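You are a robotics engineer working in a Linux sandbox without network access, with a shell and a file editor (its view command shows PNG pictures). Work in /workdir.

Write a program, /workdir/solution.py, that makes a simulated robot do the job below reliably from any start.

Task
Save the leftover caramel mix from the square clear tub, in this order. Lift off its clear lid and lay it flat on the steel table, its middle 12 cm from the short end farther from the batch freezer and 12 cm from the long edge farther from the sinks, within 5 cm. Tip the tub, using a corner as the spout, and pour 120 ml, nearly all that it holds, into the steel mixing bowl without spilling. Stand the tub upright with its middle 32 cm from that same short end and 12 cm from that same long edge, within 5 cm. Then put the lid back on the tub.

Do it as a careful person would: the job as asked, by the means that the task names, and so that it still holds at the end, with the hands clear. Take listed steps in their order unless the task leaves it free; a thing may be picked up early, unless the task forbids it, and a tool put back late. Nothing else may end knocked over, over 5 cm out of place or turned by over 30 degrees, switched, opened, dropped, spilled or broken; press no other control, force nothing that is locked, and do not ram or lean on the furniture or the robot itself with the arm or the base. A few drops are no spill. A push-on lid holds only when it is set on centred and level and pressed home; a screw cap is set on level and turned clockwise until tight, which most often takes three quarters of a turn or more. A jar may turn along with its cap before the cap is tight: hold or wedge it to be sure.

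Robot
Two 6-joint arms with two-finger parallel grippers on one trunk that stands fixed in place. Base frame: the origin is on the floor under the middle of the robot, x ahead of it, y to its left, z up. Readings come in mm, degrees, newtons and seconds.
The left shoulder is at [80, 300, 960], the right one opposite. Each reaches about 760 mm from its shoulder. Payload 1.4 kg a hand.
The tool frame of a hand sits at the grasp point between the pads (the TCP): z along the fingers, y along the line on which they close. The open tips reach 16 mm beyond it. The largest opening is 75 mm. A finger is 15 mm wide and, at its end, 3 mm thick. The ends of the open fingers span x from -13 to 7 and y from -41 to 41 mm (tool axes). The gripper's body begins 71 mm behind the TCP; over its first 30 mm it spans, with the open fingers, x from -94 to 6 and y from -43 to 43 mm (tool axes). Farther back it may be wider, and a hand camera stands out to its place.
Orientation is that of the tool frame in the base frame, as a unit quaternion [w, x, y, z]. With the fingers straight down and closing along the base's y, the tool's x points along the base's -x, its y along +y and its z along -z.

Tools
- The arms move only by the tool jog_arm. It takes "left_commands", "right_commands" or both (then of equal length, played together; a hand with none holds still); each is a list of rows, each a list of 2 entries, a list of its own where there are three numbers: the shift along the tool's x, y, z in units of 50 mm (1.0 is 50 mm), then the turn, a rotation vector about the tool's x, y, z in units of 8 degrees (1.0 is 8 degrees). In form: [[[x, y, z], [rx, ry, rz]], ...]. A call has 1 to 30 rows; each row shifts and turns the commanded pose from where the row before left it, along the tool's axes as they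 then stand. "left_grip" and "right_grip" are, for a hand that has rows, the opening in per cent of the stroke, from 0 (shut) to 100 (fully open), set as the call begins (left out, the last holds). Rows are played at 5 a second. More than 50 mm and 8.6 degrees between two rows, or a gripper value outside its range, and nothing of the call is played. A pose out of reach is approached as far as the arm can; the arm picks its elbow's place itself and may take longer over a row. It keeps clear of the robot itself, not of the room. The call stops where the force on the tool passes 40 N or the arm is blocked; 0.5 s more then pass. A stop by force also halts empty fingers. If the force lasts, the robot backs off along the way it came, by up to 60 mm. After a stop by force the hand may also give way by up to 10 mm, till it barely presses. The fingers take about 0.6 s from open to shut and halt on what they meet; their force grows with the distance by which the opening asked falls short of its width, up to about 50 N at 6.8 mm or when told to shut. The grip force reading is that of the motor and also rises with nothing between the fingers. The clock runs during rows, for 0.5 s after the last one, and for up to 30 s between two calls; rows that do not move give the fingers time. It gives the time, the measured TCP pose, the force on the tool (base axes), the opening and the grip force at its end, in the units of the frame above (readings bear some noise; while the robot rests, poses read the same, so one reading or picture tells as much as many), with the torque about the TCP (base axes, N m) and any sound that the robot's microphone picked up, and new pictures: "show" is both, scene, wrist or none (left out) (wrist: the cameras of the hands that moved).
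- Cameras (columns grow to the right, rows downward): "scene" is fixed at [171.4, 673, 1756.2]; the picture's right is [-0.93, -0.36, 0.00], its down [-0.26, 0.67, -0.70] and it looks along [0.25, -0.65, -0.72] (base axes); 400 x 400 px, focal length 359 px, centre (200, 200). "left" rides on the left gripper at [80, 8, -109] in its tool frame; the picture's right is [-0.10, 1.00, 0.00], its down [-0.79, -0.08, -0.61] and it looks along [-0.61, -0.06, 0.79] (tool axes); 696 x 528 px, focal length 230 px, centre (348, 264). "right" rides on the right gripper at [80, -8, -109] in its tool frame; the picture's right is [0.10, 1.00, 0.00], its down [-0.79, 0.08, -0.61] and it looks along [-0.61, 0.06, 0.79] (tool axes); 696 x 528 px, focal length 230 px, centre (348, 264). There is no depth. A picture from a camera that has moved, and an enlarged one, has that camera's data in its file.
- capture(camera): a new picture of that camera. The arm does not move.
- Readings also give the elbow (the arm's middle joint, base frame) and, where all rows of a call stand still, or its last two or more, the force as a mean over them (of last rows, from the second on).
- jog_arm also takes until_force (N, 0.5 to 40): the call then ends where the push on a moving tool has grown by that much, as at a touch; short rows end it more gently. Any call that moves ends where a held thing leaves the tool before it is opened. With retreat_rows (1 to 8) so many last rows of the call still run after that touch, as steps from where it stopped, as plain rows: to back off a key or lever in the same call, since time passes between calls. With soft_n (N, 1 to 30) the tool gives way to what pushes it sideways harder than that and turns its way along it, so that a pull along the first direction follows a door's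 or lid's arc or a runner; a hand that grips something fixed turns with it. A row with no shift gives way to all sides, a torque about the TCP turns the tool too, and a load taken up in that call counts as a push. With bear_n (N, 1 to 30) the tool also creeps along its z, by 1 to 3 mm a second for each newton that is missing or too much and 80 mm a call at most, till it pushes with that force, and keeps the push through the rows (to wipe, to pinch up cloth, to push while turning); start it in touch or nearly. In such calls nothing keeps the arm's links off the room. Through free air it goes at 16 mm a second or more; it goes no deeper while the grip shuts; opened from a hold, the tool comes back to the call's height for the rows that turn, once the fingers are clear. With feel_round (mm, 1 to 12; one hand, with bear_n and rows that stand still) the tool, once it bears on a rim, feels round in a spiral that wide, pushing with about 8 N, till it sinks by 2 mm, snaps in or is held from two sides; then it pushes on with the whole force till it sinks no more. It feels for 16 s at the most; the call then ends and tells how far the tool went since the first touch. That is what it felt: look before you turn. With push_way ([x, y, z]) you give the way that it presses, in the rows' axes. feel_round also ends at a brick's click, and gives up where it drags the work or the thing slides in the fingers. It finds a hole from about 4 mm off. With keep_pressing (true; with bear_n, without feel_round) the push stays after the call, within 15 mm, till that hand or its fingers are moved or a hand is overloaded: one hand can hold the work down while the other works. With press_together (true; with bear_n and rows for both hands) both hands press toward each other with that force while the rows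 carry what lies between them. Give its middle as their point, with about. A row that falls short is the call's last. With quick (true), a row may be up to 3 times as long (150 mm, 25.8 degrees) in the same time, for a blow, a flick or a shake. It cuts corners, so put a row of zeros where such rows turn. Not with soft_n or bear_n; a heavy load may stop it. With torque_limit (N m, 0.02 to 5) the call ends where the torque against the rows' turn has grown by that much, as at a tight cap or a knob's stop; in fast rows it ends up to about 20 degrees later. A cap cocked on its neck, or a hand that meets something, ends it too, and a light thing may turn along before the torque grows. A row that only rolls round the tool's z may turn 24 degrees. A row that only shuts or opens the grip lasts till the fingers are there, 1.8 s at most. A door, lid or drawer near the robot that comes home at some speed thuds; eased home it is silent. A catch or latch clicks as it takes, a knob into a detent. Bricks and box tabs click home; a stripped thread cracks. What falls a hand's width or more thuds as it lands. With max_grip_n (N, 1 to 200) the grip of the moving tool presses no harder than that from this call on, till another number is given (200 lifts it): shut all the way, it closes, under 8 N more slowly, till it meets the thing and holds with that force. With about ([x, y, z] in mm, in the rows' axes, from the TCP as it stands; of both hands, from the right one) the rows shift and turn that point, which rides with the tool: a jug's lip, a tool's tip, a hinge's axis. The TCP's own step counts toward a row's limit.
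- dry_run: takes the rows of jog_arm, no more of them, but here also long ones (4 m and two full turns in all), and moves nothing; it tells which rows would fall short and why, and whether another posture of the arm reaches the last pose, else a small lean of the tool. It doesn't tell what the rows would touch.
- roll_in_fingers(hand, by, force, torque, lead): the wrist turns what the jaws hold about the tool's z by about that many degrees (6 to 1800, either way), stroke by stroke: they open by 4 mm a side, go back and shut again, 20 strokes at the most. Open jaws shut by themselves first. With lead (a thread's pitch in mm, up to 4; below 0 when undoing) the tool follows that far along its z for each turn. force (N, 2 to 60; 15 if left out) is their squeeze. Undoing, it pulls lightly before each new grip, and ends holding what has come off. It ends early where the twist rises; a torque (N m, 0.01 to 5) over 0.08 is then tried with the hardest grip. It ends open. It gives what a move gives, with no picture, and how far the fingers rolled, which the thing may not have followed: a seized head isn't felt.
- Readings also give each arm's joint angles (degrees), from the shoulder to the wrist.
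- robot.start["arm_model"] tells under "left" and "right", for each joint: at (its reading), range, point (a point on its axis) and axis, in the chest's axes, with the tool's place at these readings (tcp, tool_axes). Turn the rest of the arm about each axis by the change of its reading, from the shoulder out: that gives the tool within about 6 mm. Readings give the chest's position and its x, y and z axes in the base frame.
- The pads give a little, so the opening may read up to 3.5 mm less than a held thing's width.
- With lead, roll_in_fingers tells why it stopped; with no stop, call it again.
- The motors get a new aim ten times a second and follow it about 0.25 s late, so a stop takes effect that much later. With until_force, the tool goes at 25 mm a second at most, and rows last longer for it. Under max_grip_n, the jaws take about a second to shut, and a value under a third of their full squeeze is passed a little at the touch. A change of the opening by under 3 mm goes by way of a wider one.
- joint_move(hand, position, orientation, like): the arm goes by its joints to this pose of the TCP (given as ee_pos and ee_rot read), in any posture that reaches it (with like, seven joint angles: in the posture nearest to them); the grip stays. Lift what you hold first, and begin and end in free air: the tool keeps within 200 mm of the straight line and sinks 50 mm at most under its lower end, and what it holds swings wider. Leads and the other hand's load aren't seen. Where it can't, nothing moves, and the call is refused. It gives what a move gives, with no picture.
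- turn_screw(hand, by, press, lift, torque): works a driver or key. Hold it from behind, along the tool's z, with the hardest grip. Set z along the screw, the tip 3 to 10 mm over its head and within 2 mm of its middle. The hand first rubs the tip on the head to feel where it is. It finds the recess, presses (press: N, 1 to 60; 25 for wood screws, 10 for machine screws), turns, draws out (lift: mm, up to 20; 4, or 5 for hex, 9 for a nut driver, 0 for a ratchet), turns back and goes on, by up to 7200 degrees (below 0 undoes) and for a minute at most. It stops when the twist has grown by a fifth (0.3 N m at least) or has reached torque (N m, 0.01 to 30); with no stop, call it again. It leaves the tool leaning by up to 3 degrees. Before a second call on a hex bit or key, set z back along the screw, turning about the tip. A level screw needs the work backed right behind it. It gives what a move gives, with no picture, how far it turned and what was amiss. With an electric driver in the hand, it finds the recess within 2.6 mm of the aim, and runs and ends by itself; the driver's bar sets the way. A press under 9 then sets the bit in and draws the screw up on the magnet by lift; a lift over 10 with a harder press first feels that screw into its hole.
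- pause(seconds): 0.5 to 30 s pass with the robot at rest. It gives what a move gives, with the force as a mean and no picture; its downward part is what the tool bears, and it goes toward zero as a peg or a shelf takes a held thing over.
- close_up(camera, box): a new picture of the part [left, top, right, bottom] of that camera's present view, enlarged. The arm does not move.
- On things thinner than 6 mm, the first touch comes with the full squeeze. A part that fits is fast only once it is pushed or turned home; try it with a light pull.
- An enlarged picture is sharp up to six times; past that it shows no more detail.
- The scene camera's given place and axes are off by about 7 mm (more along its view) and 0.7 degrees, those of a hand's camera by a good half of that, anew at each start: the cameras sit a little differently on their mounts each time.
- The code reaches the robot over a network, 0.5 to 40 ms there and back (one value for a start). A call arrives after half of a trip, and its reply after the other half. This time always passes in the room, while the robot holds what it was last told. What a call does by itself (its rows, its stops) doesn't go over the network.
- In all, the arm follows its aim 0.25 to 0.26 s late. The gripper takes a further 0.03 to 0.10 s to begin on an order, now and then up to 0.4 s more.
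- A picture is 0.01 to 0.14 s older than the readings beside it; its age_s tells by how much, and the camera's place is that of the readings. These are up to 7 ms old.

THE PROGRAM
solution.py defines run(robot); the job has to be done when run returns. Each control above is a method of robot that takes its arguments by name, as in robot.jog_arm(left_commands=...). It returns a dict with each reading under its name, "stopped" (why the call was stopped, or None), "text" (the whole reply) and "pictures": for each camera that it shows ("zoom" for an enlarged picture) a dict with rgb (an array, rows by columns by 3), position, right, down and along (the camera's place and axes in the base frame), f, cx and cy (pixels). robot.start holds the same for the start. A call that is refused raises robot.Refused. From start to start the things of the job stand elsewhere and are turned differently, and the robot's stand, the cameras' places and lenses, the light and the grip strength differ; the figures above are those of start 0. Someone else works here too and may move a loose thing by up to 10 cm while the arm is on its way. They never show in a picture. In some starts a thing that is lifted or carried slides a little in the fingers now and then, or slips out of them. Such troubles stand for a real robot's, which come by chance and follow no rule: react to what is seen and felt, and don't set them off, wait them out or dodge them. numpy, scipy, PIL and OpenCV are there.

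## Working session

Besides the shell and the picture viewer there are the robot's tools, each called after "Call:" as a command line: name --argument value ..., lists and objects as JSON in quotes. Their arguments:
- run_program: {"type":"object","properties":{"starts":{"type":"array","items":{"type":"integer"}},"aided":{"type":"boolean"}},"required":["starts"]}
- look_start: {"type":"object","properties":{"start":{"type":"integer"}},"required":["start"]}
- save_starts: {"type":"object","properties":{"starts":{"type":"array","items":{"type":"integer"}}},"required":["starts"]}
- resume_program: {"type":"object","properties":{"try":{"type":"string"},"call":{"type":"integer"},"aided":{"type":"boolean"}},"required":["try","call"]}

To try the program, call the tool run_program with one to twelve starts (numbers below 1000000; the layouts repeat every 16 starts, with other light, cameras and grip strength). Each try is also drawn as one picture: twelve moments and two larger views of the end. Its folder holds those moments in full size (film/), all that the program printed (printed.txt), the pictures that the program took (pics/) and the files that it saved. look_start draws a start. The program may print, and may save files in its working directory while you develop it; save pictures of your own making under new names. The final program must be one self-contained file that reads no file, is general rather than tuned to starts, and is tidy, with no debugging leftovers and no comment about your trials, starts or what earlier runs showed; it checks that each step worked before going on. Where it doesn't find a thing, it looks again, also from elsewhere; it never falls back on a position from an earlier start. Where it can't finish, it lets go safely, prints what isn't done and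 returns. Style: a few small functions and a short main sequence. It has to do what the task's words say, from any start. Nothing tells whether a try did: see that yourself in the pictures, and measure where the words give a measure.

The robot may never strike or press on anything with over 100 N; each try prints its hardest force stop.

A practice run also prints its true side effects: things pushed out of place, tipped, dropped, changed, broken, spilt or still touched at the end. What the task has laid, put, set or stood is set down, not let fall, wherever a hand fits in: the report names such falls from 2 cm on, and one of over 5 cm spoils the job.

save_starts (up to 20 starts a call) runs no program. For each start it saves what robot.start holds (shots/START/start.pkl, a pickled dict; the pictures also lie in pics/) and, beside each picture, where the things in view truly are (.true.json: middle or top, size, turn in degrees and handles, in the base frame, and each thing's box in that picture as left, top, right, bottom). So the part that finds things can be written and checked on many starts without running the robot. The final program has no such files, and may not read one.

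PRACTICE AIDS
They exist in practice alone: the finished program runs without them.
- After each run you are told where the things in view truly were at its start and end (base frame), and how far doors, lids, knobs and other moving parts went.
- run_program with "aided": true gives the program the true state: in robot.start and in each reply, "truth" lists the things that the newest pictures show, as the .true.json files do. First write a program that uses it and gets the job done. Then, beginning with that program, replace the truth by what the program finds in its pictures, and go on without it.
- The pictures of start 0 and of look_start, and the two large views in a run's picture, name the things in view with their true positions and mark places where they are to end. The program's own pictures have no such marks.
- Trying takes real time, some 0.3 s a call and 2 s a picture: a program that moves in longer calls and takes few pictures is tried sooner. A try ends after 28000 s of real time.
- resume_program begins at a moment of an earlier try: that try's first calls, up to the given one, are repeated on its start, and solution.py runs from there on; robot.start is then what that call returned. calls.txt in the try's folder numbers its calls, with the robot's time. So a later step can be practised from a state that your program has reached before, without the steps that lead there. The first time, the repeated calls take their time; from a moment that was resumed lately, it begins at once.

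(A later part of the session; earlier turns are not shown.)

```bash
cd /workdir; ls -R runs/003_start0 | head -60; cat runs/003_start0/calls.txt | cut -c1-300; cut -c1-400 runs/003_start0/printed.txt | head -50
```

```text
runs/003_start0:
calls.txt
film
film.png
pics
printed.txt
solution.py

runs/003_start0/film:
00_0s.png
01_3s.png
02_3s.png
03_6s.png
04_6s.png
05_7s.png
06_7s.png
07_8s.png
08_8s.png
09_10s.png
10_10s.png
11_10s.png

runs/003_start0/pics:
000_left.json
000_left.png
000_right.json
000_right.png
000_scene.json
000_scene.png
001_zoom.json
001_zoom.png
003_left.json
003_left.png
003_scene.json
003_scene.png
006_left.json
006_left.png
006_scene.json
006_scene.png
007_left.json
007_left.png
007_scene.json
007_scene.png
008_zoom.json
008_zoom.png
009_left.json
009_left.png
009_scene.json
009_scene.png
010_left.json
010_left.png
010_scene.json
010_scene.png
1 0.1 s close_up
2 1.6 s jog_arm
3 2.5 s jog_arm
4 3.7 s jog_arm
5 4.8 s jog_arm
6 5.9 s jog_arm
7 6.9 s jog_arm
8 6.9 s close_up
9 7.9 s jog_arm
10 9.8 s jog_arm
11 9.9 s dry_run
[{'name': 'pan lid', 'centre': [514.0, 12.0, 996.0], 'size': [176.0, 162.0, 18.0], 'yaw': -8.0, 'tilt': 0, 'foot_top_z': [987.0, 1005.0], 'handles': [[514.0, 12.0, 1003.0]]}, {'name': 'prep table front edge', 'top': [504.0, -135.0, 890.0], 'size': [1100.0, 240.0], 'yaw': -90.0}, {'name': 'clear tub', 'centre': [514.0, 12.0, 940.0], 'size': [176.0, 162.0, 100.0], 'yaw': -9.0, 'tilt': 0, 'foot_top_z
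4.44 times; it has an f, cx and cy of its own
{'position': array([ 171.4,  673. , 1756.2]), 'right': array([-0.9, -0.4,  0. ]), 'down': array([-0.3,  0.7, -0.7]), 'along': array([ 0.2, -0.6, -0.7]), 'f': 1595.4, 'cx': 324.4, 'cy': 151.1, 'age_s': 0.032, 'rgb': (400, 400, 3)}
left cmd [ 295.8  300.  1150. ] err [   3.    -1.5 -117.3] rot [-0.3  0.1 -0.3] F [-1.1 -1.  -3.4] gap 75.0 q [ 0.1  3.5  0.  89.  87.6 89.6 -0.2] None
left cmd [ 414.   12. 1150.] err [ -92.7  232.3 -117.4] rot [-0.5 -0.5 -0.5] F [-3.6  2.  -3.1] gap 75.0 q [10.1  9.   0.  82.8 87.7 89.5  9.6] None
time_s: 2.5
left_ee_pos: [321.3, 244.3, 1032.6]
left_ee_rot: [0.004, 0.004, 1.0, -0.004]
left_contact_force: [-3.6, 2.0, -3.1]
left_moment: [-0.03, -0.02, -0.06]
left_finger_gap: 75.0
left_grasp_force: 0.0
left_joint angles: [10.1, 9.0, 0.0, 82.8, 87.7, 89.5, 9.6]
left_elbow: [120.6, 289.1, 1222.1]
left hand out of reach, approached as far as the arm can: row 2 (row 2: joint 4 at its end (1 is at the shoulder); short by 20.0 mm and 0.0 degrees)
right_ee_pos: [289.4, -377.1, 884.7]
right_ee_rot: [-0.006, -0.004, 1.0, -0.001]
right_contact_force: [0.4, 0.0, -0.5]
right_moment: [0.02, 0.0, -0.02]
right_finger_gap: 74.9
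right_grasp_force: 0.2
right_joint angles: [-15.5, 7.4, 0.0, 119.1, 54.2, 90.3, -16.0]
right_elbow: [114.1, -313.8, 1222.7]
left joints allow a turn about the tool's z of: [130.0, -110.0]
chest position: [0.1, -0.0, 959.9]
chest axes: [[1.0, 0.0, 0.0], [0.0, 1.0, 0.0], [0.0, 0.0, 1.0]]
[{'name': 'pan lid', 'centre': [514.0, 12.0, 996.0], 'size': [176.0, 162.0, 18.0], 'yaw': -8.0, 'tilt': 0, 'foot_top_z': [987.0, 1005.0], 'handles': [[514.0, 12.0, 1003.0]]}, {'name': 'prep table front edge', 'top': [504.0, -135.0, 890.0], 'size': [1100.0, 240.0], 'yaw': -90.0}, {'name': 'clear tub', 'centre': [514.0, 12.0, 940.0], 'size': [176.0, 162.0, 100.0], 'yaw': -9.0, 'tilt': 0, 'foot_top_z
left cmd [ 414.   12. 1150.] err [ -92.7  232.3 -117.4] rot [-0.6 -0.5 -0.5] F [-3.1  0.3 -1. ] gap 75.0 q [10.2  9.   0.  82.8 87.7 89.5  9.6] None
left cmd [ 414.   12. 1150.] err [ -92.7  232.2 -117.4] rot [-0.6 -0.5 -0.5] F [-2.7  0.  -2.3] gap 75.0 q [10.2  9.   0.  82.8 87.7 89.5  9.6] None
left cmd [ 514.   12. 1100.] err [ -94.6  231.3 -115.4] rot [-0.5 -0.3 -0.2] F [-7.6 -0.3 -3.1] gap 75.0 q [ 7.9 31.2  0.  63.7 84.8 89.5  7.7] None
left cmd [ 514.   12. 1040.] err [ -88.7  230.7 -112.2] rot [-0.6 -1.3 -0.2] F [ 2.4 -1.3  1.7] gap 75.0 q [ 7.8 31.   0.  76.7 70.9 89.6  7.6] None
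{'position': array([ 343.8,  252.3, 1036.1]), 'right': array([ 0.1,  1. , -0. ]), 'down': array([ 0.8, -0.1,  0.6]), 'along': array([ 0.6, -0.1, -0.8]), 'f': 688.4, 'cx': 348.0, 'cy': 264.0, 'age_s': 0.033, 'rgb': (528, 696, 3)}
left cmd [ 494.   12. 1120.] err [ -79.   231.8 -171.3] rot [  0.1 -21.9  -0.1] F [-6.8  0.9 -1.7] gap 75.0 q [ 7.6 38.6  0.  62.  87.5 89.1  7.5] None
left cmd [ 314.   12. 1000.] err [ 67.7 236.  -96.4] rot [  1.9 -15.8   0.5] F [-6.   0.4 -0.5] gap 75.0 q [ 13.9 -12.4   0.  143.2   4.5 101.7   9. ] stopped in row 8 (left hand): the force on the tool passed its limit at 58 N (the readings are from after the stop); the commanded pose is now the measured one
left hand would fall short: row 1 (row 1: joint 4 at its end (1 is at the shoulder); short by 16.0 mm and 0.0 degrees; no clear posture reaches the last pose from here; it does with the tool turned by [-11.0, 0.0, -10.0] degrees about the base axes)
```

View /workdir/runs/003_start0/film.png

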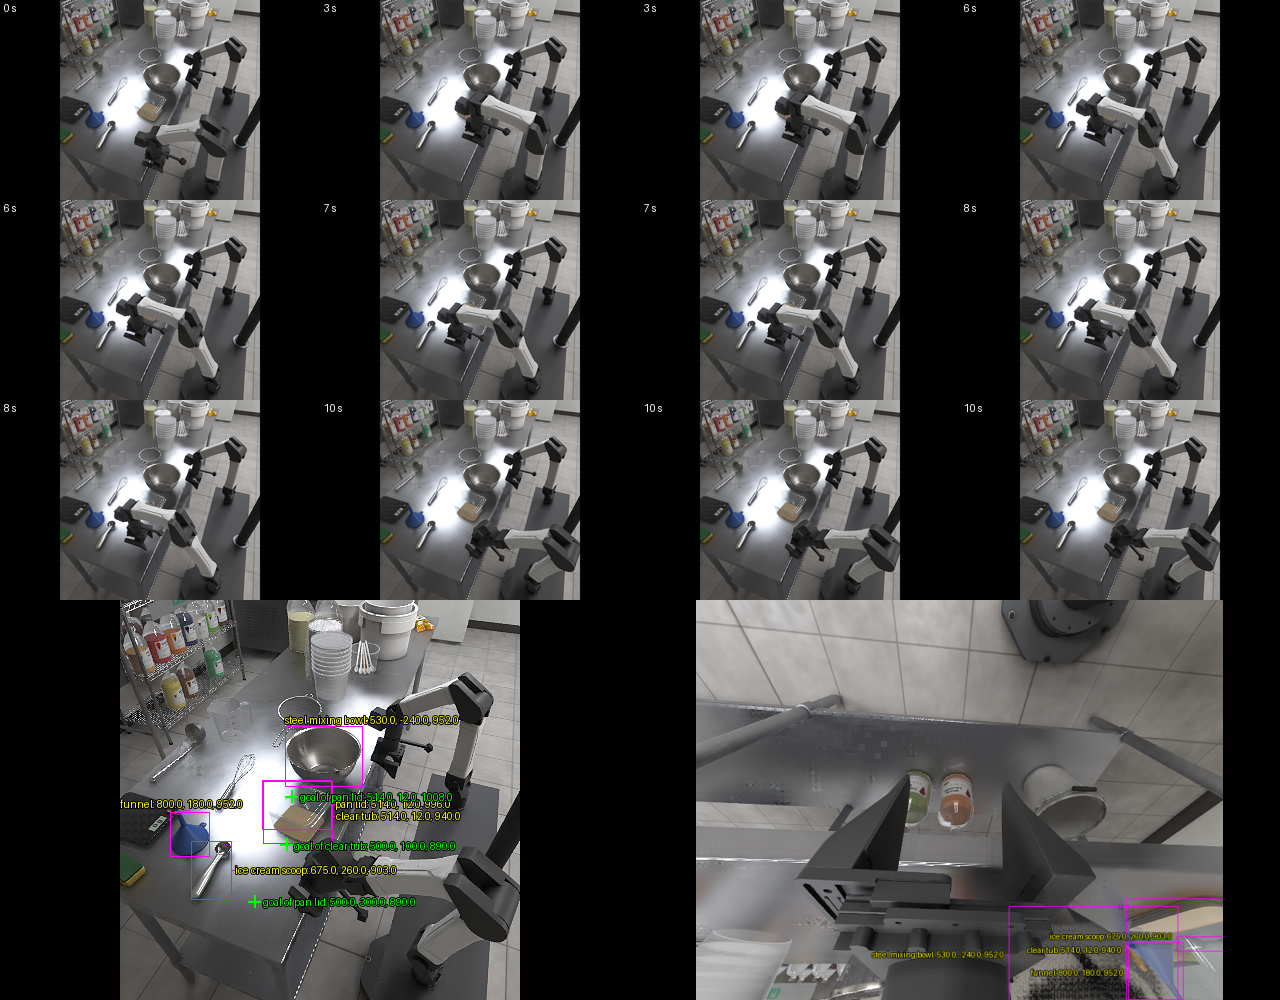

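```bash
cd /workdir; python3 -c "
from PIL import Image
W=Image.new('RGB',(1496,1056))
W.paste(Image.open('runs/003_start0/pics/001_zoom.png').resize((800,800),Image.LANCZOS),(0,0))
W.paste(Image.open('runs/003_start0/pics/003_left.png'),(800,0))
W.paste(Image.open('runs/003_start0/pics/006_left.png'),(800,528))
W.save('pics/a.png')"
```

```text
(no output)
```

View /workdir/pics/a.png

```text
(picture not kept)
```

```bash
cd /workdir; ls dev runs; python3 -c "
import pickle, numpy as np
for i in [0,3,8]:
    s=pickle.load(open(f'shots/{i}/start.pkl','rb'))
    for side in ['left','right']:
        m=s['arm_model'][side]
        print(i,side,m['at'],m['range'] if i==0 else '',m['point'],m['tcp'])
"; cat runs/003_start0/pics/001_zoom.json
```

```text
dev:
lib0.py

runs:
002_start1
003_start0
0 left [0.28, 7.92, 0.0, 118.42, 53.54, 89.57, -0.2] [[-148.0, 173.0], [-88.0, 118.0], [0.0, 0.0], [2.0, 175.0], [-88.0, 88.0], [2.0, 178.0], [-118.0, 118.0]] [[60.0, 300.0, -40.9], [80.0, 299.9, 0.0], [80.0, 299.9, 0.0], [116.4, 299.7, 261.5], [349.3, 298.6, 164.6], [388.9, 298.4, 90.7], [349.5, 298.3, 55.3]] [305.8, 297.7, -75.7]
0 right [-15.49, 7.43, 0.0, 119.07, 54.16, 90.32, -15.99] [[-148.0, 173.0], [-88.0, 118.0], [0.0, 0.0], [2.0, 175.0], [-88.0, 88.0], [2.0, 178.0], [-118.0, 118.0]] [[60.0, -300.0, -40.9], [79.3, -305.3, 0.0], [79.3, -305.3, 0.0], [112.2, -314.4, 261.8], [336.4, -376.6, 164.3], [373.6, -386.9, 89.8], [335.1, -376.5, 55.0]] [289.5, -377.1, -75.5]
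3 left [-0.29, 4.78, 0.0, 87.43, 87.69, 89.64, -0.31]  [[60.0, 300.0, -40.9], [80.0, 300.1, 0.0], [80.0, 300.1, 0.0], [102.0, 300.2, 263.1], [349.1, 301.4, 313.6], [388.8, 301.7, 239.6], [349.3, 301.2, 204.3]] [305.5, 300.4, 73.2]
3 right [-36.13, 1.35, 0.0, 90.73, 87.66, 89.75, -35.88]  [[60.0, -300.0, -40.9], [76.2, -311.8, 0.0], [76.2, -311.8, 0.0], [81.2, -315.5, 263.9], [280.7, -461.1, 315.0], [312.9, -484.6, 241.1], [281.2, -461.3, 205.7]] [238.0, -461.0, 74.4]
8 left [-0.29, 26.46, 0.0, 92.53, 61.75, 89.58, -0.3]  [[60.0, 300.0, -40.9], [80.0, 300.1, 0.0], [80.0, 300.1, 0.0], [197.6, 300.7, 236.3], [441.0, 301.9, 170.1], [479.5, 302.1, 95.6], [439.6, 301.6, 60.8]] [393.9, 300.7, -69.6]
8 right [0.19, 7.96, 0.0, 118.32, 53.4, 89.71, -0.25]  [[60.0, -300.0, -40.9], [80.0, -299.9, 0.0], [80.0, -299.9, 0.0], [116.5, -299.8, 261.5], [349.5, -299.0, 164.8], [389.5, -298.9, 91.1], [350.2, -298.8, 55.6]] [306.9, -298.5, -75.7]
{"position": [171.4, 673.0, 1756.2], "right": [-0.9336, -0.3583, 0.0], "down": [-0.2573, 0.6705, -0.6959], "along": [0.2493, -0.6497, -0.7182], "f": 1595.4, "cx": 324.4, "cy": 151.1, "age_s": 0.032}
```

```bash
cd /workdir; cat > dev/kin.py <<'EOF'
import numpy as np
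from scipy.spatial.transform import Rotation
def turn(axis, deg):
    v = np.eye(3)['xyz'.index(axis)] if isinstance(axis, str) else np.asarray(axis, float) / np.linalg.norm(axis)
    return Rotation.from_rotvec(v * deg, degrees=True).as_matrix()
SHOULDER = {'left': np.array([60., 300, 960]), 'right': np.array([60., -300, 960])}
def joints(side, p, R):
    """returns angles (az, sh, el, pitch, yaw, roll) or None"""
    w = p + R @ [-43.7, 0, -166.3] - SHOULDER[side]
    az = np.degrees(np.arctan2(w[1], w[0]))
    c, s = np.cos(np.radians(az)), np.sin(np.radians(az))
    M = np.array([[c, s, 0], [-s, c, 0], [0, 0, 1]]) @ R
    phi = np.arctan2(M[0, 2], M[2, 2]) % (2 * np.pi)
    yaw = -np.degrees(np.arcsin(np.clip(M[1, 2], -1, 1)))
    roll = np.degrees(np.arctan2(M[1, 0], M[1, 1]))
    r = np.hypot(w[0], w[1]) - 20 - 74 * np.sin(phi)
    h = w[2] - 74 * np.cos(phi)
    d = np.hypot(r, h)
    k = (d * d - 264 ** 2 - 252.3 ** 2) / (2 * 264 * 252.3)
    if abs(k) > 1: return None
    bend = np.arccos(k)
    sh = np.arctan2(r, h) - np.arctan2(252.3 * np.sin(bend), 264 + 252.3 * np.cos(bend))
    sh, el = np.degrees(sh), np.degrees(bend) + 13.75
    return np.array([az, sh, el, np.degrees(phi) - sh - el, yaw, roll])
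LO = np.array([-140, -88, 30, -88, -88, -118.]); HI = np.array([140, 118, 175, 88, 88, 118.])
def margin(side, p, R):
    q = joints(side, p, R)
    return -99 if q is None else min((q - LO).min(), (HI - q).min())
def hand(az, lean):
    return turn('z', az) @ turn('y', 180 - lean)
EOF
cat > dev/t1.py <<'EOF'
import pickle,json
from kin import *
np.set_printoptions(precision=1,suppress=True,linewidth=150)
for i in [0,3]:
    s=pickle.load(open(f'../shots/{i}/start.pkl','rb'))
    for side in ['left','right']:
        q=s[side+'_ee_rot']; R=Rotation.from_quat([*q[1:],q[0]]).as_matrix()
        print(joints(side,np.array(s[side+'_ee_pos']),R), s[side+'_joint angles'])
for i in range(16):
    t={x['name']:x for x in json.load(open(f'../shots/{i}/pics/000_scene.true.json'))['things']}
    c=np.array(t['pan lid']['handles'][0]); y=t['pan lid']['yaw']
    out=[]
    for side in ['left','right']:
      for a in [y,y+180]:
        a=(a+180)%360-180
        for skew in [0,15,30]:
            a2=a-np.sign(a)*skew
            ok=[l for l in range(0,75,5) if min(margin(side,c+[0,0,dz],hand(a2,l)) for dz in (0,50))>3]
            if ok: out.append(f'{side} az{a:.0f} skew{skew}: {ok[0]}-{ok[-1]}'); break
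    print(i,c,out)
EOF
cd dev; python3 t1.py
```

```text
[ -0.3   7.8 118.5  53.6   0.5   0.2] [0.3, 7.9, 0.0, 118.4, 53.5, 89.6, -0.2]
[-15.5   7.3 119.2  54.2   0.3 -16. ] [-15.5, 7.4, 0.0, 119.1, 54.2, 90.3, -16.0]
[ 0.3  4.7 87.5 87.7  0.5  0.3] [-0.3, 4.8, 0.0, 87.4, 87.7, 89.6, -0.3]
[-36.2   1.3  90.8  87.7  -0.4 -35.9] [-36.1, 1.4, 0.0, 90.7, 87.7, 89.7, -35.9]
0 [ 514.   12. 1003.] ['left az-8 skew0: 45-70', 'right az-8 skew0: 55-70']
1 [ 594.   71. 1003.] ['left az2 skew0: 50-70', 'right az2 skew0: 70-70']
2 [ 509.  -10. 1003.] ['left az2 skew0: 50-70', 'right az2 skew0: 45-70']
3 [ 560.   54. 1003.] ['left az-5 skew0: 45-70', 'right az-5 skew0: 65-70']
4 [ 589.  -56. 1003.] ['left az-10 skew0: 65-70', 'right az-10 skew0: 55-70']
5 [ 558.   53. 1003.] ['left az4 skew0: 50-70', 'right az4 skew0: 60-70']
6 [ 430.  -33. 1003.] ['left az-8 skew0: 35-70', 'right az-8 skew0: 30-70']
7 [ 452.   83. 1003.] ['left az-7 skew0: 25-70', 'right az-7 skew0: 60-70']
8 [ 614.    4. 1003.] ['left az-89 skew30: 65-70', 'right az91 skew30: 65-70']
9 [ 555.   -7. 1003.] ['left az6 skew0: 55-70', 'right az6 skew0: 50-70']
10 [ 470.    3. 1003.] ['left az1 skew0: 40-70', 'right az1 skew0: 40-70']
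11 [ 458.   20. 1003.] ['left az4 skew0: 35-70', 'right az4 skew0: 40-70']
12 [ 566.  -16. 1003.] ['left az-82 skew0: 70-70', 'right az98 skew15: 70-70']
13 [ 515.   88. 1003.] ['left az-5 skew0: 35-70', 'right az-5 skew0: 65-70']
14 [ 459.   -5. 1003.] ['left az-5 skew0: 35-70', 'right az-5 skew0: 40-70']
15 [ 617.   35. 1003.] ['left az6 skew0: 60-70', 'right az6 skew0: 65-70']
```

```bash
cd /workdir; cat > dev/lib1.py <<'EOF'
import pickle, time
np.set_printoptions(precision=1, suppress=True, linewidth=170)
def quat(q): return Rotation.from_quat([q[1],q[2],q[3],q[0]]).as_matrix()
def rotvec(R): return Rotation.from_matrix(R).as_rotvec(degrees=True)
def project(p,X):
    d=np.asarray(X,float)-p['position']; z=d@p['along']
    return np.stack([p['cx']+p['f']*(d@p['right'])/z,p['cy']+p['f']*(d@p['down'])/z],-1)
class Arm:
    def __init__(s,robot,side):
        s.robot=robot; s.side=side; s.read(robot.start); s.cp=s.p.copy(); s.cR=s.R.copy()
    def read(s,r):
        s.r=r; s.p=np.array(r[s.side+'_ee_pos'],float); s.R=quat(r[s.side+'_ee_rot'])
        s.gap=r[s.side+'_finger_gap']; s.F=np.array(r[s.side+'_contact_force']); s.q=np.array(r[s.side+'_joint angles'])
        s.M=np.array(r[s.side+'_moment']); s.g=r[s.side+'_grasp_force']
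    def path(s,poses,step=30,spin=6,grip=None,still=0,**kw):
        rows=[];p0,R0=s.cp,s.cR
        for p,R in poses:
            p=np.array(p,float); w=rotvec(R0.T@R)
            n=int(max(1,np.ceil(np.linalg.norm(p-p0)/step),np.ceil(np.linalg.norm(w)/spin)))
            d=(p-p0)/n
            for k in range(n):
                rows.append([(R0.T@d/50).tolist(),(w/n/8).tolist()])
                R0=R0@Rotation.from_rotvec(w/n,degrees=True).as_matrix(); p0=p0+d
                if margin(s.side,p0,R0)<0: raise RuntimeError(f'unreachable {p0} {joints(s.side,p0,R0)}')
        rows+=[[[0,0,0],[0,0,0]]]*still
        if grip is not None: kw[s.side+'_grip']=grip
        for i in range(0,len(rows),30):
            r=s.robot.jog_arm(**{s.side+'_commands':rows[i:i+30]},**kw)
            if r['stopped']: break
        s.cp=p0; s.cR=R0; s.read(r)
        print(s.side,'cmd',p0,'err',s.p-p0,'rot',rotvec(s.R@R0.T),'F',s.F,'M',s.M*100,'gap',s.gap,s.g,r['stopped'] or '')
        if r['stopped']: s.cp=s.p.copy(); s.cR=s.R.copy()
        for l in r['text'].split('\n'):
            if 'reach' in l or 'sound' in l or 'heard' in l: print('   ',l)
        return r
    def move(s,p,R=None,**kw): return s.path([(p,s.cR if R is None else R)],**kw)
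    def settle(s,p,R=None,n=2,**kw):
        p=np.array(p,float); R=s.cR if R is None else R
        r=s.move(p,R,**kw)
        for i in range(n):
            r=s.move(s.cp+p-s.p,R@s.R.T@s.cR,still=1)
        print('   residual',s.p-p,rotvec(s.R@R.T))
        return r
def thing(r,name):
    return next(x for x in r['truth'] if x['name']==name)
def zoom(robot,cam,pic,X,half):
    u=project(pic,X); h=pic['f']*half/((np.array(X)-pic['position'])@pic['along'])
    H,W=pic['rgb'].shape[:2]; hw=min(h*W/H,W/2); h=min(h,H/2)
    u=np.clip(u,[hw,h],[W-hw,H-h])
    return robot.close_up(camera=cam,box=[int(u[0]-hw),int(u[1]-h),int(u[0]+hw),int(u[1]+h)])
def tr(r,*names):
    for n in names:
        t=thing(r,n); print('      TRUE',{k:v for k,v in t.items() if k not in('size','box','handles')})
EOF
cat dev/kin.py dev/lib1.py > solution.py; cat >> solution.py <<'EOF'
def run(robot):
    lid=thing(robot.start,'pan lid'); h=np.array(lid['handles'][0]); yaw=(lid['yaw']+90)%180-90
    sc=robot.start['pictures']['scene']
    e=thing(robot.start,'prep table front edge')['top']; corner=np.array([e[0]-124,e[1]+555,890])
    L=Arm(robot,'left')
    R=hand(yaw,52)
    L.move([L.cp[0],L.cp[1],1015])
    r=L.move([360,250,1150],hand(-10,40),show='wrist')
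    r=L.settle(h+[0,0,60]-R[:,2]*130,R); r=robot.capture(camera='left'); tr(r,'pan lid')
    zoom(robot,'left',r['pictures']['left'],h,110)
    r=L.settle(h+[0,0,40],R,grip=70); r=robot.capture(camera='left')
    zoom(robot,'scene',sc,h,130)
    r=L.move(L.cp-[0,0,35],step=10,show='wrist')
    zoom(robot,'scene',sc,h,130)
    for k in range(5):
        r=L.move(L.cp-[0,0,3],still=2)
    r=robot.capture(camera='left'); tr(r,'pan lid','clear tub')
    r=L.move(L.cp+[0,0,7],still=2)
    r=L.move(L.cp,grip=0,still=5,show='wrist'); tr(r,'pan lid','clear tub')
    r=L.move(L.cp+[0,0,50],step=10,show='wrist'); tr(r,'pan lid','clear tub')
    zoom(robot,'scene',sc,h,130)
    g=corner+[120,-120,16]
    r=L.settle([g[0],g[1],1050],R); r=robot.capture(camera='left'); tr(r,'pan lid')
    r=L.settle([g[0],g[1],930],R); r=robot.capture(camera='left'); tr(r,'pan lid')
    for k in range(9):
        r=L.move(L.cp-[0,0,4],still=2)
    r=robot.capture(camera='left'); tr(r,'pan lid')
    r=L.move(L.cp+[0,0,8],still=2)
    r=L.move(L.cp,grip=70,still=3)
    r=L.move(L.cp+[0,0,60],step=15)
    r=L.move([360,330,1100],hand(-10,40),show='both',grip=100); tr(r,'pan lid')
    zoom(robot,'scene',sc,g,130)
    zoom(robot,'scene',sc,h-[0,0,60],130)
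EOF
cat > dev/sheet.py <<'EOF'
import sys,glob
from PIL import Image, ImageDraw
def sheet(files,cols=3,w=600,out='/workdir/pics/a.png'):
    ims=[Image.open(f).convert('RGB') if isinstance(f,str) else Image.fromarray(f) for f in files]
    ims=[im.resize((w,int(im.height*w/im.width)),Image.LANCZOS) for im in ims]
    rows=[ims[i:i+cols] for i in range(0,len(ims),cols)]
    W=Image.new('RGB',(cols*w,sum(max(i.height for i in r) for r in rows))); y=0;k=0
    for r in rows:
        for j,im in enumerate(r):
            W.paste(im,(j*w,y))
            if isinstance(files[k],str): ImageDraw.Draw(W).text((j*w+4,y+4),files[k].split('/')[-1],fill=(255,255,0))
            k+=1
        y+=max(i.height for i in r)
    W.save(out)
if __name__=='__main__':
    run=glob.glob(f'/workdir/runs/{sys.argv[1]}_*')[0]
    fs=[f for n in sys.argv[4:] for f in sorted(glob.glob(f'{run}/pics/{n}*.png'))]
    sheet(fs,int(sys.argv[2]),int(sys.argv[3]))
EOF
```

```text
(no output)
```

Call:
run_program --starts '[0]' --aided true

```text
start 0: the program ran to its end; ended at 47 s after 48 calls; force stops 0; side effects: none; picture: runs/004_start0/film.png
truly, at the start (base frame, mm): pan lid middle [514.0, 12.0, 996.0], turned -8.0 degrees; prep table front edge top [504.0, -135.0, 890.0], turned -90.0 degrees; clear tub middle [514.0, 12.0, 940.0], turned -9.0 degrees; steel mixing bowl middle [530.0, -240.0, 952.0], turned -90.0 degrees; ice cream scoop middle [675.0, 260.0, 903.0], turned -86.0 degrees
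truly, at the end (base frame, mm): pan lid middle [501.0, 301.0, 899.0], turned -9.0 degrees; prep table front edge top [504.0, -135.0, 890.0], turned -90.0 degrees; clear tub middle [512.0, 10.0, 940.0], turned -9.0 degrees; steel mixing bowl middle [530.0, -240.0, 952.0], turned -90.0 degrees; ice cream scoop middle [675.0, 260.0, 903.0], turned -86.0 degrees
truly, parts that move: kitchen scale tare button slides from 0 (shut) to 2 (open) mm: -0 at the start, -0 to -0 on the way, -0 at the end
.2] F [ 0.  -0.1 -2.9] M [-3.  0.  0.] gap 17.2 50.0 
   residual [ 0.  -0.4 -0.5] [ 0.2  0.  -0.1]
      TRUE {'name': 'pan lid', 'centre': [489.0, 302.0, 1040.0], 'yaw': -9.0, 'tilt': 2, 'foot_top_z': [1027.0, 1053.0]}
left cmd [500. 300. 930.] err [-3.4 -0.5 -0. ] rot [ 0.1  0.9 -0. ] F [2.9 0.3 2. ] M [ 0. 11. -1.] gap 17.2 50.1 
left cmd [503.4 300.5 930. ] err [-3.8  0.2 -0.5] rot [0.2 1.2 0.1] F [0.2 0.2 1.2] M [0. 9. 0.] gap 17.2 50.0 
left cmd [503.8 299.8 930.5] err [-3.6  1.2 -1.4] rot [0.3 1.1 0.2] F [ 1.5 -1.1 -1.2] M [ 8. -3.  1.] gap 17.2 50.4 
   residual [ 0.2  1.  -0.9] [ 0.1 -0.1  0.1]
      TRUE {'name': 'pan lid', 'centre': [491.0, 302.0, 920.0], 'yaw': -9.0, 'tilt': 2, 'foot_top_z': [907.0, 933.0]}
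left cmd [503.8 299.8 926.5] err [-3.3  0.2  0.1] rot [0.2 1.  0.1] F [-0.1  0.3  1.4] M [4. 5. 4.] gap 17.2 50.3 
left cmd [503.8 299.8 922.5] err [-3.5  0.5 -1.4] rot [0.4 1.3 0.2] F [ 0.2 -0.4  0.6] M [0. 6. 2.] gap 17.2 50.3 
left cmd [503.8 299.8 918.5] err [-3.2  0.6 -1.5] rot [0.4 1.3 0.2] F [ 0.2 -0.2  0.3] M [0. 6. 2.] gap 17.2 49.6 
left cmd [503.8 299.8 914.5] err [-3.   0.6 -0.8] rot [0.4 1.1 0.1] F [ 0.3 -0.5  1.2] M [0. 5. 0.] gap 17.2 50.5 
left cmd [503.8 299.8 910.5] err [-3.   0.9  0.1] rot [0.3 0.9 0.3] F [0.3 0.6 1. ] M [4. 3. 0.] gap 17.2 49.8 
left cmd [503.8 299.8 906.5] err [-0.3  0.7  3. ] rot [0.4 0.1 0.2] F [-1.   0.5  3.1] M [-3.  6.  1.] gap 17.2 50.3 
left cmd [503.8 299.8 902.5] err [2.  0.7 6.5] rot [ 0.2 -0.5  0.2] F [-0.3  0.2  1.9] M [-3.  6.  8.] gap 17.2 50.1 
left cmd [503.8 299.8 898.5] err [ 4.2  0.3 10.7] rot [-0.1 -1.2  0.1] F [ 1.2 -0.2  3.6] M [-8. 39. -3.] gap 17.2 50.2 
left cmd [503.8 299.8 894.5] err [ 5.3  0.  15.1] rot [-0.1 -1.7  0.1] F [-2.2  0.1  6. ] M [-2. 44.  4.] gap 17.2 50.0 
      TRUE {'name': 'pan lid', 'centre': [501.0, 301.0, 901.0], 'yaw': -9.0, 'tilt': 1, 'foot_top_z': [889.0, 912.0]}
left cmd [503.8 299.8 902.5] err [ 5.3 -0.3  7.4] rot [-0.  -1.7  0. ] F [0.5 0.  1. ] M [-4. 11. -2.] gap 17.2 49.8 
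left cmd [503.8 299.8 902.5] err [ 4.5 -0.6  6.6] rot [ 0.1 -1.4  0.1] F [-0.7  0.4  0. ] M [ -5. -13.   1.] gap 52.2 0.1 
left cmd [503.8 299.8 962.5] err [-0.6 -0.7 -6.1] rot [ 0.   0.8 -0. ] F [ 0.6  0.3 -3.4] M [ -4. -12.   0.] gap 52.2 0.0 
left cmd [ 360.  330. 1100.] err [ 1.1  1.4 -5.2] rot [0.2 0.5 0.2] F [-2.4 -1.4 -6.5] M [  4. -11.  -4.] gap 74.9 0.1 
      TRUE {'name': 'pan lid', 'centre': [501.0, 301.0, 899.0], 'yaw': -9.0, 'tilt': 0, 'foot_top_z': [890.0, 908.0]}
```

```bash
cd /workdir; head -32 runs/004_start0/printed.txt | cut -c1-170; ls runs/004_start0/pics/*.png | xargs -n1 basename | tr '\n' ' '; python3 dev/sheet.py 004 3 620 002 006 007 011 012 014 021 024 025
```

```text
left cmd [ 305.8  297.7 1015. ] err [-1.3  0.4 -3. ] rot [ 0.1  0.5 -0. ] F [-0.5 -1.  -3.5] M [ 1. -6.  1.] gap 75.0 0.1 
left cmd [ 360.  250. 1150.] err [-0.6  0.7 -6.7] rot [-0.1  1.4  0.3] F [-0.8  2.7 -4.7] M [ 0.  2. -9.] gap 75.0 0.0 
left cmd [ 412.6   26.3 1143. ] err [-4.4  2.  -0.7] rot [ 0.4  0.4 -0.4] F [-1.2  1.9 -0.8] M [  9.  14. -10.] gap 75.0 0.1 
left cmd [ 416.9   24.2 1143.8] err [-3.8  0.9 -0.6] rot [ 0.3  0.3 -0.5] F [-2.   2.9 -3.2] M [ 5.  6. -5.] gap 75.0 0.0 
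left cmd [ 416.4   25.4 1143.6] err [-2.1 -0.8  0.9] rot [-0.   0.1 -0.5] F [-4.8  5.6 -6.9] M [-7.  3.  2.] gap 75.0 0.1 
   residual [ 1.7 -1.7  1.5] [-0.3 -0.2 -0. ]
      TRUE {'name': 'pan lid', 'centre': [514.0, 12.0, 996.0], 'yaw': -8.0, 'tilt': 0, 'foot_top_z': [987.0, 1005.0]}
left cmd [ 514.   12. 1043.] err [-4.9  1.8 -0.1] rot [0.3 0.3 0.2] F [-5.3  3.8 -2.4] M [10.  5. 11.] gap 53.0 0.1 
left cmd [ 518.9   10.2 1043.1] err [-3.2  1.2  1.4] rot [ 0.  -0.1 -0.1] F [-0.9  0.6 -0.6] M [5. 4. 3.] gap 53.0 0.1 
left cmd [ 517.2   10.8 1041.6] err [-2.5  0.9  1.7] rot [ 0.1 -0.1 -0.3] F [-4.7  3.9 -2.1] M [-1. -5.  0.] gap 53.0 0.0 
   residual [ 0.7 -0.3  0.3] [ 0.1 -0.  -0.3]
left cmd [ 517.2   10.8 1006.6] err [-1.5  0.5  4.4] rot [ 0.2 -0.  -0.3] F [ 1.3 -1.   1.5] M [6. 3. 5.] gap 53.0 0.0 
left cmd [ 517.2   10.8 1003.6] err [-0.8 -0.2  5.2] rot [-0.1 -0.3 -0.3] F [ 2.4 -1.   2.8] M [2. 8. 1.] gap 53.0 0.1 
left cmd [ 517.2   10.8 1000.6] err [ 1.3 -1.8  8. ] rot [-0.5 -0.9 -0.2] F [ 2.5 -2.5  2.4] M [ 7.  5. -3.] gap 53.0 0.1 
left cmd [517.2  10.8 997.6] err [ 4.  -3.6 11.1] rot [-1.1 -1.7 -0.2] F [ 3.6 -2.5  4.1] M [6. 3. 2.] gap 53.0 0.0 
left cmd [517.2  10.8 994.6] err [ 5.4 -4.8 14.1] rot [-1.5 -2.2 -0.2] F [ 3.8 -2.6  3.8] M [ 7.  3. -4.] gap 53.0 0.1 
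left cmd [517.2  10.8 991.6] err [ 7.1 -5.8 17.1] rot [-1.8 -2.8 -0.1] F [ 4.1 -3.   4. ] M [1. 2. 2.] gap 53.0 0.1 
      TRUE {'name': 'pan lid', 'centre': [514.0, 12.0, 996.0], 'yaw': -8.0, 'tilt': 0, 'foot_top_z': [987.0, 1005.0]}
      TRUE {'name': 'clear tub', 'centre': [514.0, 12.0, 940.0], 'yaw': -8.0, 'tilt': 0, 'foot_top_z': [890.0, 990.0]}
left cmd [517.2  10.8 998.6] err [ 5.5 -4.3  9.9] rot [-1.4 -2.2 -0.2] F [-1.   0.3  1.1] M [ -8. -11.  -2.] gap 53.0 0.1 
left cmd [517.2  10.8 998.6] err [ 5.2 -3.   9.4] rot [-1.  -2.2  0.1] F [-0.4  0.2  0. ] M [ -5. -10.  -5.] gap 17.2 50.1 
      TRUE {'name': 'pan lid', 'centre': [514.0, 9.0, 996.0], 'yaw': -9.0, 'tilt': 0, 'foot_top_z': [987.0, 1005.0]}
      TRUE {'name': 'clear tub', 'centre': [514.0, 9.0, 940.0], 'yaw': -9.0, 'tilt': 0, 'foot_top_z': [890.0, 990.0]}
left cmd [ 517.2   10.8 1048.6] err [-2.6  2.3 -4.3] rot [ 0.8  0.5 -0.1] F [-8.9  9.1 -5.5] M [ -3. -10.   2.] gap 17.2 50.1 
      TRUE {'name': 'pan lid', 'centre': [505.0, 14.0, 1032.0], 'yaw': -9.0, 'tilt': 3, 'foot_top_z': [1017.0, 1048.0]}
      TRUE {'name': 'clear tub', 'centre': [512.0, 10.0, 940.0], 'yaw': -9.0, 'tilt': 0, 'foot_top_z': [890.0, 990.0]}
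left cmd [ 500.  300. 1050.] err [-2.9  1.5 -7.4] rot [0.1 1.5 0.5] F [ 2.3 -0.7 -1.1] M [ 0. -3.  6.] gap 17.2 50.0 
left cmd [ 502.9  298.5 1057.4] err [ -5.3   1.8 -13.4] rot [-0.   2.6  0.2] F [ 2.9  0.4 -1.3] M [ 2. 13.  7.] gap 17.2 49.9 
left cmd [ 505.3  298.2 1063.4] err [ -5.3   1.4 -13.9] rot [0.2 2.6 0.2] F [ 0.  -0.1 -2.9] M [-3.  0.  0.] gap 17.2 50.0 
   residual [ 0.  -0.4 -0.5] [ 0.2  0.  -0.1]
      TRUE {'name': 'pan lid', 'centre': [489.0, 302.0, 1040.0], 'yaw': -9.0, 'tilt': 2, 'foot_top_z': [1027.0, 1053.0]}
left cmd [500. 300. 930.] err [-3.4 -0.5 -0. ] rot [ 0.1  0.9 -0. ] F [2.9 0.3 2. ] M [ 0. 11. -1.] gap 17.2 50.1 
000_left.png 000_right.png 000_scene.png 002_left.png 007_left.png 008_zoom.png 013_left.png 014_zoom.png 015_left.png 016_zoom.png 023_left.png 025_left.png 026_left.png 028_zoom.png 032_left.png 037_left.png 049_left.png 054_left.png 054_scene.png 055_zoom.png 056_zoom.png 
```

View /workdir/pics/a.png

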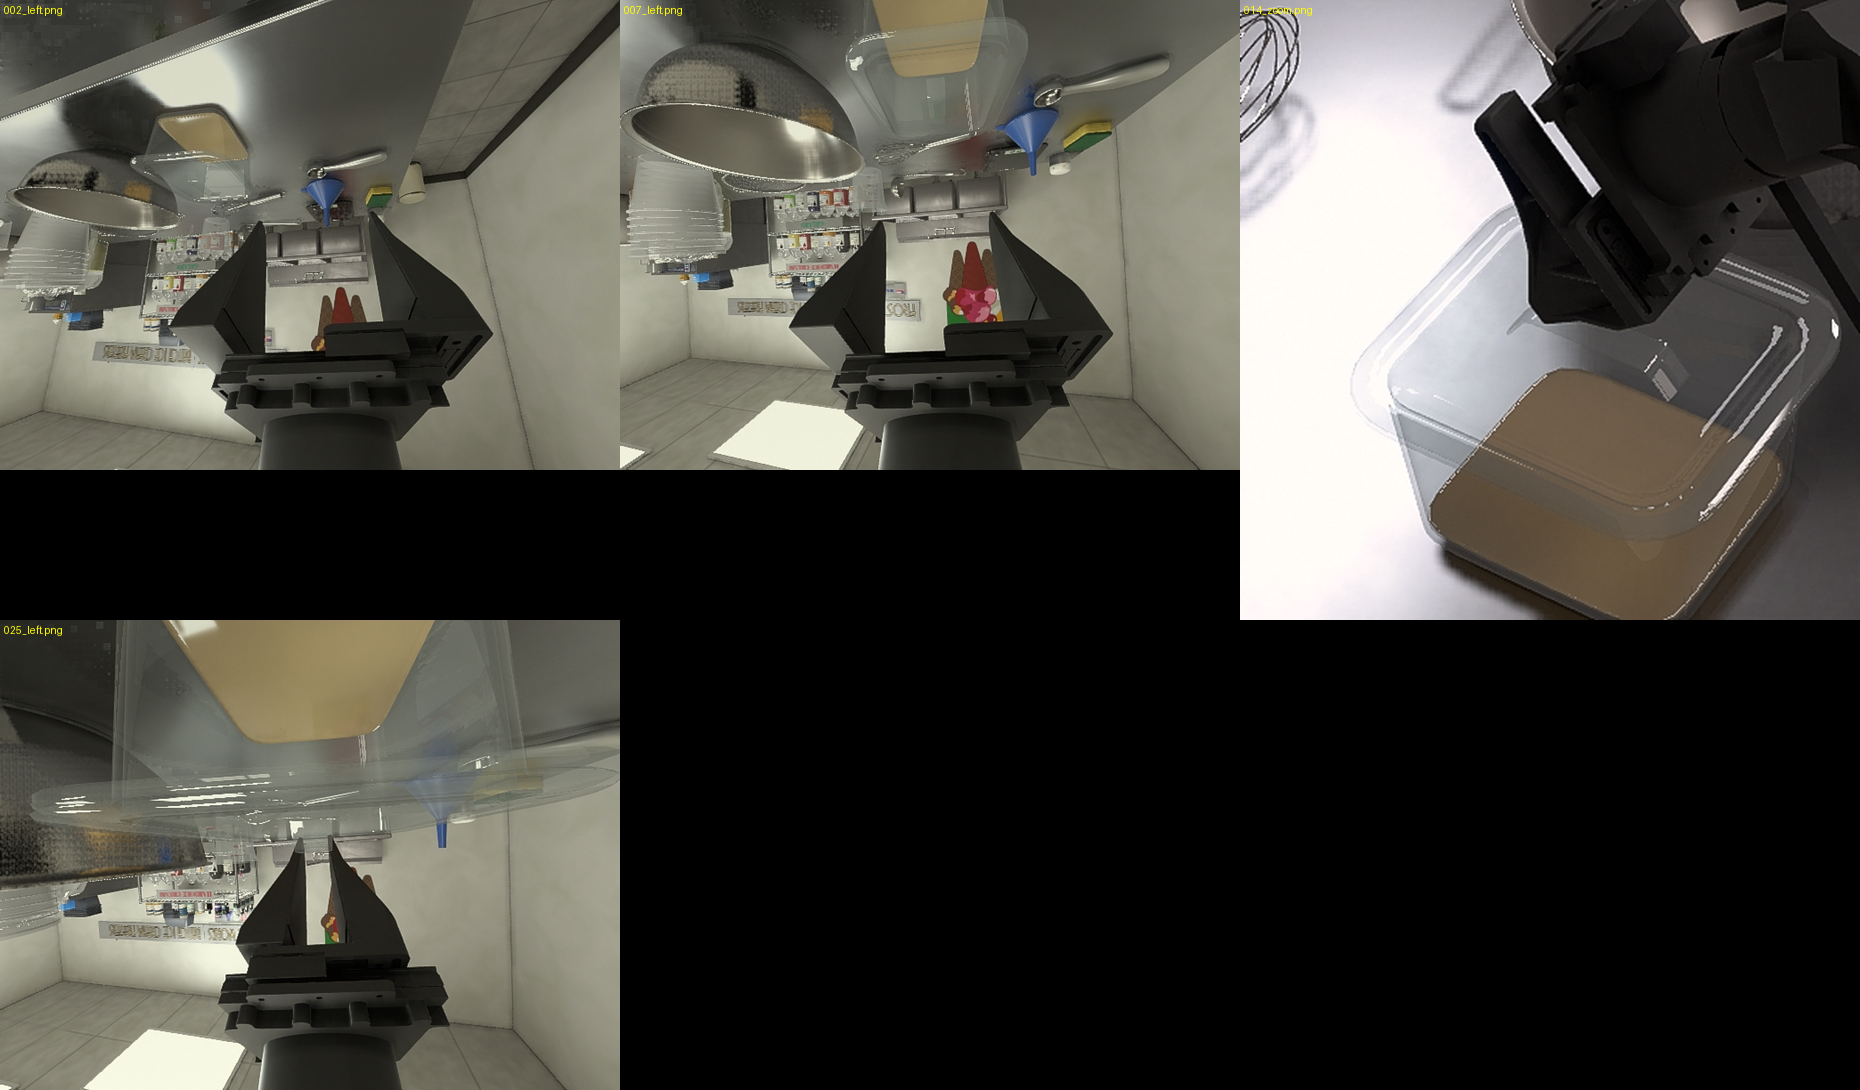

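```bash
cd /workdir; tail -5 runs/004_start0/calls.txt; cat dev/kin.py dev/lib1.py > solution.py; cat >> solution.py <<'EOF'
def run(robot):
    r=robot.capture(camera='scene'); sc=r['pictures']['scene']
    t=thing(r,'clear tub'); c=np.array(t['centre']); yaw=(t['yaw']+45)%90-45
    b=np.array(thing(r,'steel mixing bowl')['centre'])
    A=Arm(robot,'right')
    R=hand(yaw,55); T=turn('z',yaw)
    g=c+T@[0,-73,0]; g[2]=968
    A.move([A.cp[0],A.cp[1],1015])
    r=A.move([330,-250,1170],hand(15,35),show='wrist')
    r=A.settle(g+[0,0,70],R,grip=50); r=robot.capture(camera='right')
    r=A.settle(g,R,step=10); r=robot.capture(camera='right'); tr(r,'clear tub')
    zoom(robot,'scene',sc,c,160)
    r=A.move(A.cp,grip=0,still=5,show='wrist'); tr(r,'clear tub')
    r=A.move(A.cp+[0,0,60],step=10,show='wrist'); tr(r,'clear tub')
    r=A.move(A.cp+[0,0,60],step=10,show='wrist'); tr(r,'clear tub')
    zoom(robot,'scene',sc,c+[0,0,100],160)
    r=robot.pause(seconds=3); print(r['text'])
    r=robot.capture(camera='right'); tr(r,'clear tub')
EOF
```

```text
44 43.8 s jog_arm
45 45.1 s jog_arm
46 47.1 s jog_arm
47 47.1 s close_up
48 47.1 s close_up
```

Call:
resume_program --try "runs/004_start0" --call 46 --aided true

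```text
start 0: the program ran to its end; ended at 68 s after 18 calls; force stops 0; side effects: gastro tub is still touched; gastro tub doesn't lie flat; picture: runs/005_start0/film.png
truly, at the start (base frame, mm): pan lid middle [514.0, 12.0, 996.0], turned -8.0 degrees; prep table front edge top [504.0, -135.0, 890.0], turned -90.0 degrees; clear tub middle [514.0, 12.0, 940.0], turned -9.0 degrees; steel mixing bowl middle [530.0, -240.0, 952.0], turned -90.0 degrees; ice cream scoop middle [675.0, 260.0, 903.0], turned -86.0 degrees
truly, at the end (base frame, mm): pan lid middle [501.0, 301.0, 899.0], turned -9.0 degrees; prep table front edge top [504.0, -135.0, 890.0], turned -90.0 degrees; clear tub middle [497.0, -1.0, 1020.0], turned -8.0 degrees; steel mixing bowl middle [530.0, -240.0, 952.0], turned -90.0 degrees; whisk middle [800.0, -80.0, 917.0], turned -87.0 degrees; ice cream scoop middle [675.0, 260.0, 903.0], turned -86.0 degrees; funnel middle [800.0, 180.0, 952.0], turned -90.0 degrees
 M [-1.  6. 16.] gap 38.3 0.1 
right cmd [ 503.6  -56.7 1038.4] err [-2.2 -3.6  1.1] rot [-0.3  0.3  0.1] F [-4.4 -5.  -2.8] M [-1.  7.  6.] gap 38.3 0.0 
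right cmd [ 502.7  -58.5 1036.9] err [-1.1 -2.3  2.6] rot [-0.1 -0.2  0.2] F [ 0.3 -0.2  0. ] M [-5.  6.  1.] gap 38.3 0.1 
   residual [1.  1.3 1.5] [ 0.1 -0.5  0. ]
right cmd [500.6 -62.1 968. ] err [-0.2  0.   6.2] rot [ 0.4 -0.8 -0.2] F [1.6 2.2 2. ] M [-5.  8. -3.] gap 38.3 0.0 
right cmd [500.8 -62.1 961.8] err [-1.   0.4  4.4] rot [ 0.4 -0.5  0.1] F [-2.6 -1.7 -0.6] M [ 4. -6.  0.] gap 38.3 0.0 
right cmd [501.5 -62.5 963.6] err [-1.1  0.8  2.4] rot [ 0.3 -0.1  0.4] F [-1.9 -1.3 -0.5] M [ 4. -3. -4.] gap 38.3 0.0 
   residual [-0.2  0.4 -2. ] [-0.1  0.3  0.3]
      TRUE {'name': 'clear tub', 'centre': [512.0, 10.0, 940.0], 'yaw': -9.0, 'tilt': 0, 'foot_top_z': [890.0, 990.0]}
right cmd [501.5 -62.5 963.6] err [-1.9  0.3  1.6] rot [ 0.4  0.1 -0.1] F [-0.4 -1.5  0.5] M [7. 3. 2.] gap 16.4 50.1 
      TRUE {'name': 'clear tub', 'centre': [513.0, 12.0, 940.0], 'yaw': -9.0, 'tilt': 0, 'foot_top_z': [890.0, 990.0]}
right cmd [ 501.5  -62.5 1023.6] err [-16.1 -12.6 -31. ] rot [-4.8  5.9  0.7] F [-3.6 -3.1 -6.9] M [-29.   3.  -5.] gap 16.2 49.6 
      TRUE {'name': 'clear tub', 'centre': [494.0, -4.0, 955.0], 'yaw': -8.0, 'tilt': 9, 'foot_top_z': [888.0, 1023.0]}
right cmd [ 501.5  -62.5 1083.6] err [-13.7 -10.6 -26.9] rot [-4.6  5.6  0.8] F [-5.8 -4.6 -8. ] M [-30.   2.  -7.] gap 16.2 50.3 
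      TRUE {'name': 'clear tub', 'centre': [497.0, -1.0, 1020.0], 'yaw': -8.0, 'tilt': 9, 'foot_top_z': [953.0, 1087.0]}
time_s: 67.9
left_ee_pos: [361.7, 331.6, 1097.3]
left_ee_rot: [0.339, 0.081, 0.937, -0.027]
left_contact_force: [-0.5, -0.6, -1.8]
left_mean force: [0.04, -0.4, -1.38]
left_moment: [0.02, -0.03, 0.0]
left_finger_gap: 75.0
left_grasp_force: 0.1
left_joint angles: [-10.7, -14.2, 0.0, 95.7, 60.5, 77.2, -16.2]
left_elbow: [14.4, 287.7, 1216.5]
right_ee_pos: [487.9, -73.2, 1056.8]
right_ee_rot: [0.416, 0.042, 0.905, -0.074]
right_contact_force: [-4.5, -3.9, -7.3]
right_mean force: [-4.71, -4.21, -7.72]
right_moment: [-0.29, 0.02, -0.02]
right_finger_gap: 16.2
right_grasp_force: 50.3
right_joint angles: [37.5, 24.1, 0.0, 67.1, 51.6, 126.1, 30.2]
right_elbow: [162.1, -219.9, 1202.1]
chest position: [0.2, -0.0, 959.9]
chest axes: [[1.0, 0.0, -0.0001], [0.0, 1.0, 0.0], [0.0001, 0.0, 1.0]]
      TRUE {'name': 'clear tub', 'centre': [497.0, -1.0, 1020.0], 'yaw': -8.0, 'tilt': 9, 'foot_top_z': [953.0, 1087.0]}
```

```bash
cd /workdir; ls runs/005_start0/pics/*.png | xargs -n1 basename | tr '\n' ' '; python3 - <<'EOF'
import sys,glob; sys.path.insert(0,'dev')
from sheet import sheet
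fs=sorted(glob.glob('runs/005_start0/pics/*.png')); fs=[f for f in fs if 'right' in f or 'zoom' in f]
fs=fs[-9:]
print(fs)
sheet([f for f in fs if 'right' in f][-6:]+[f for f in fs if 'zoom' in f][-2:]+['runs/004_start0/pics/055_zoom.png'],3,620)
EOF
```

```text
055_left.png 055_scene.png 056_scene.png 058_right.png 063_right.png 068_right.png 069_zoom.png 070_right.png 071_right.png 072_right.png 074_zoom.png 076_right.png ['runs/005_start0/pics/058_right.png', 'runs/005_start0/pics/063_right.png', 'runs/005_start0/pics/068_right.png', 'runs/005_start0/pics/069_zoom.png', 'runs/005_start0/pics/070_right.png', 'runs/005_start0/pics/071_right.png', 'runs/005_start0/pics/072_right.png', 'runs/005_start0/pics/074_zoom.png', 'runs/005_start0/pics/076_right.png']
```

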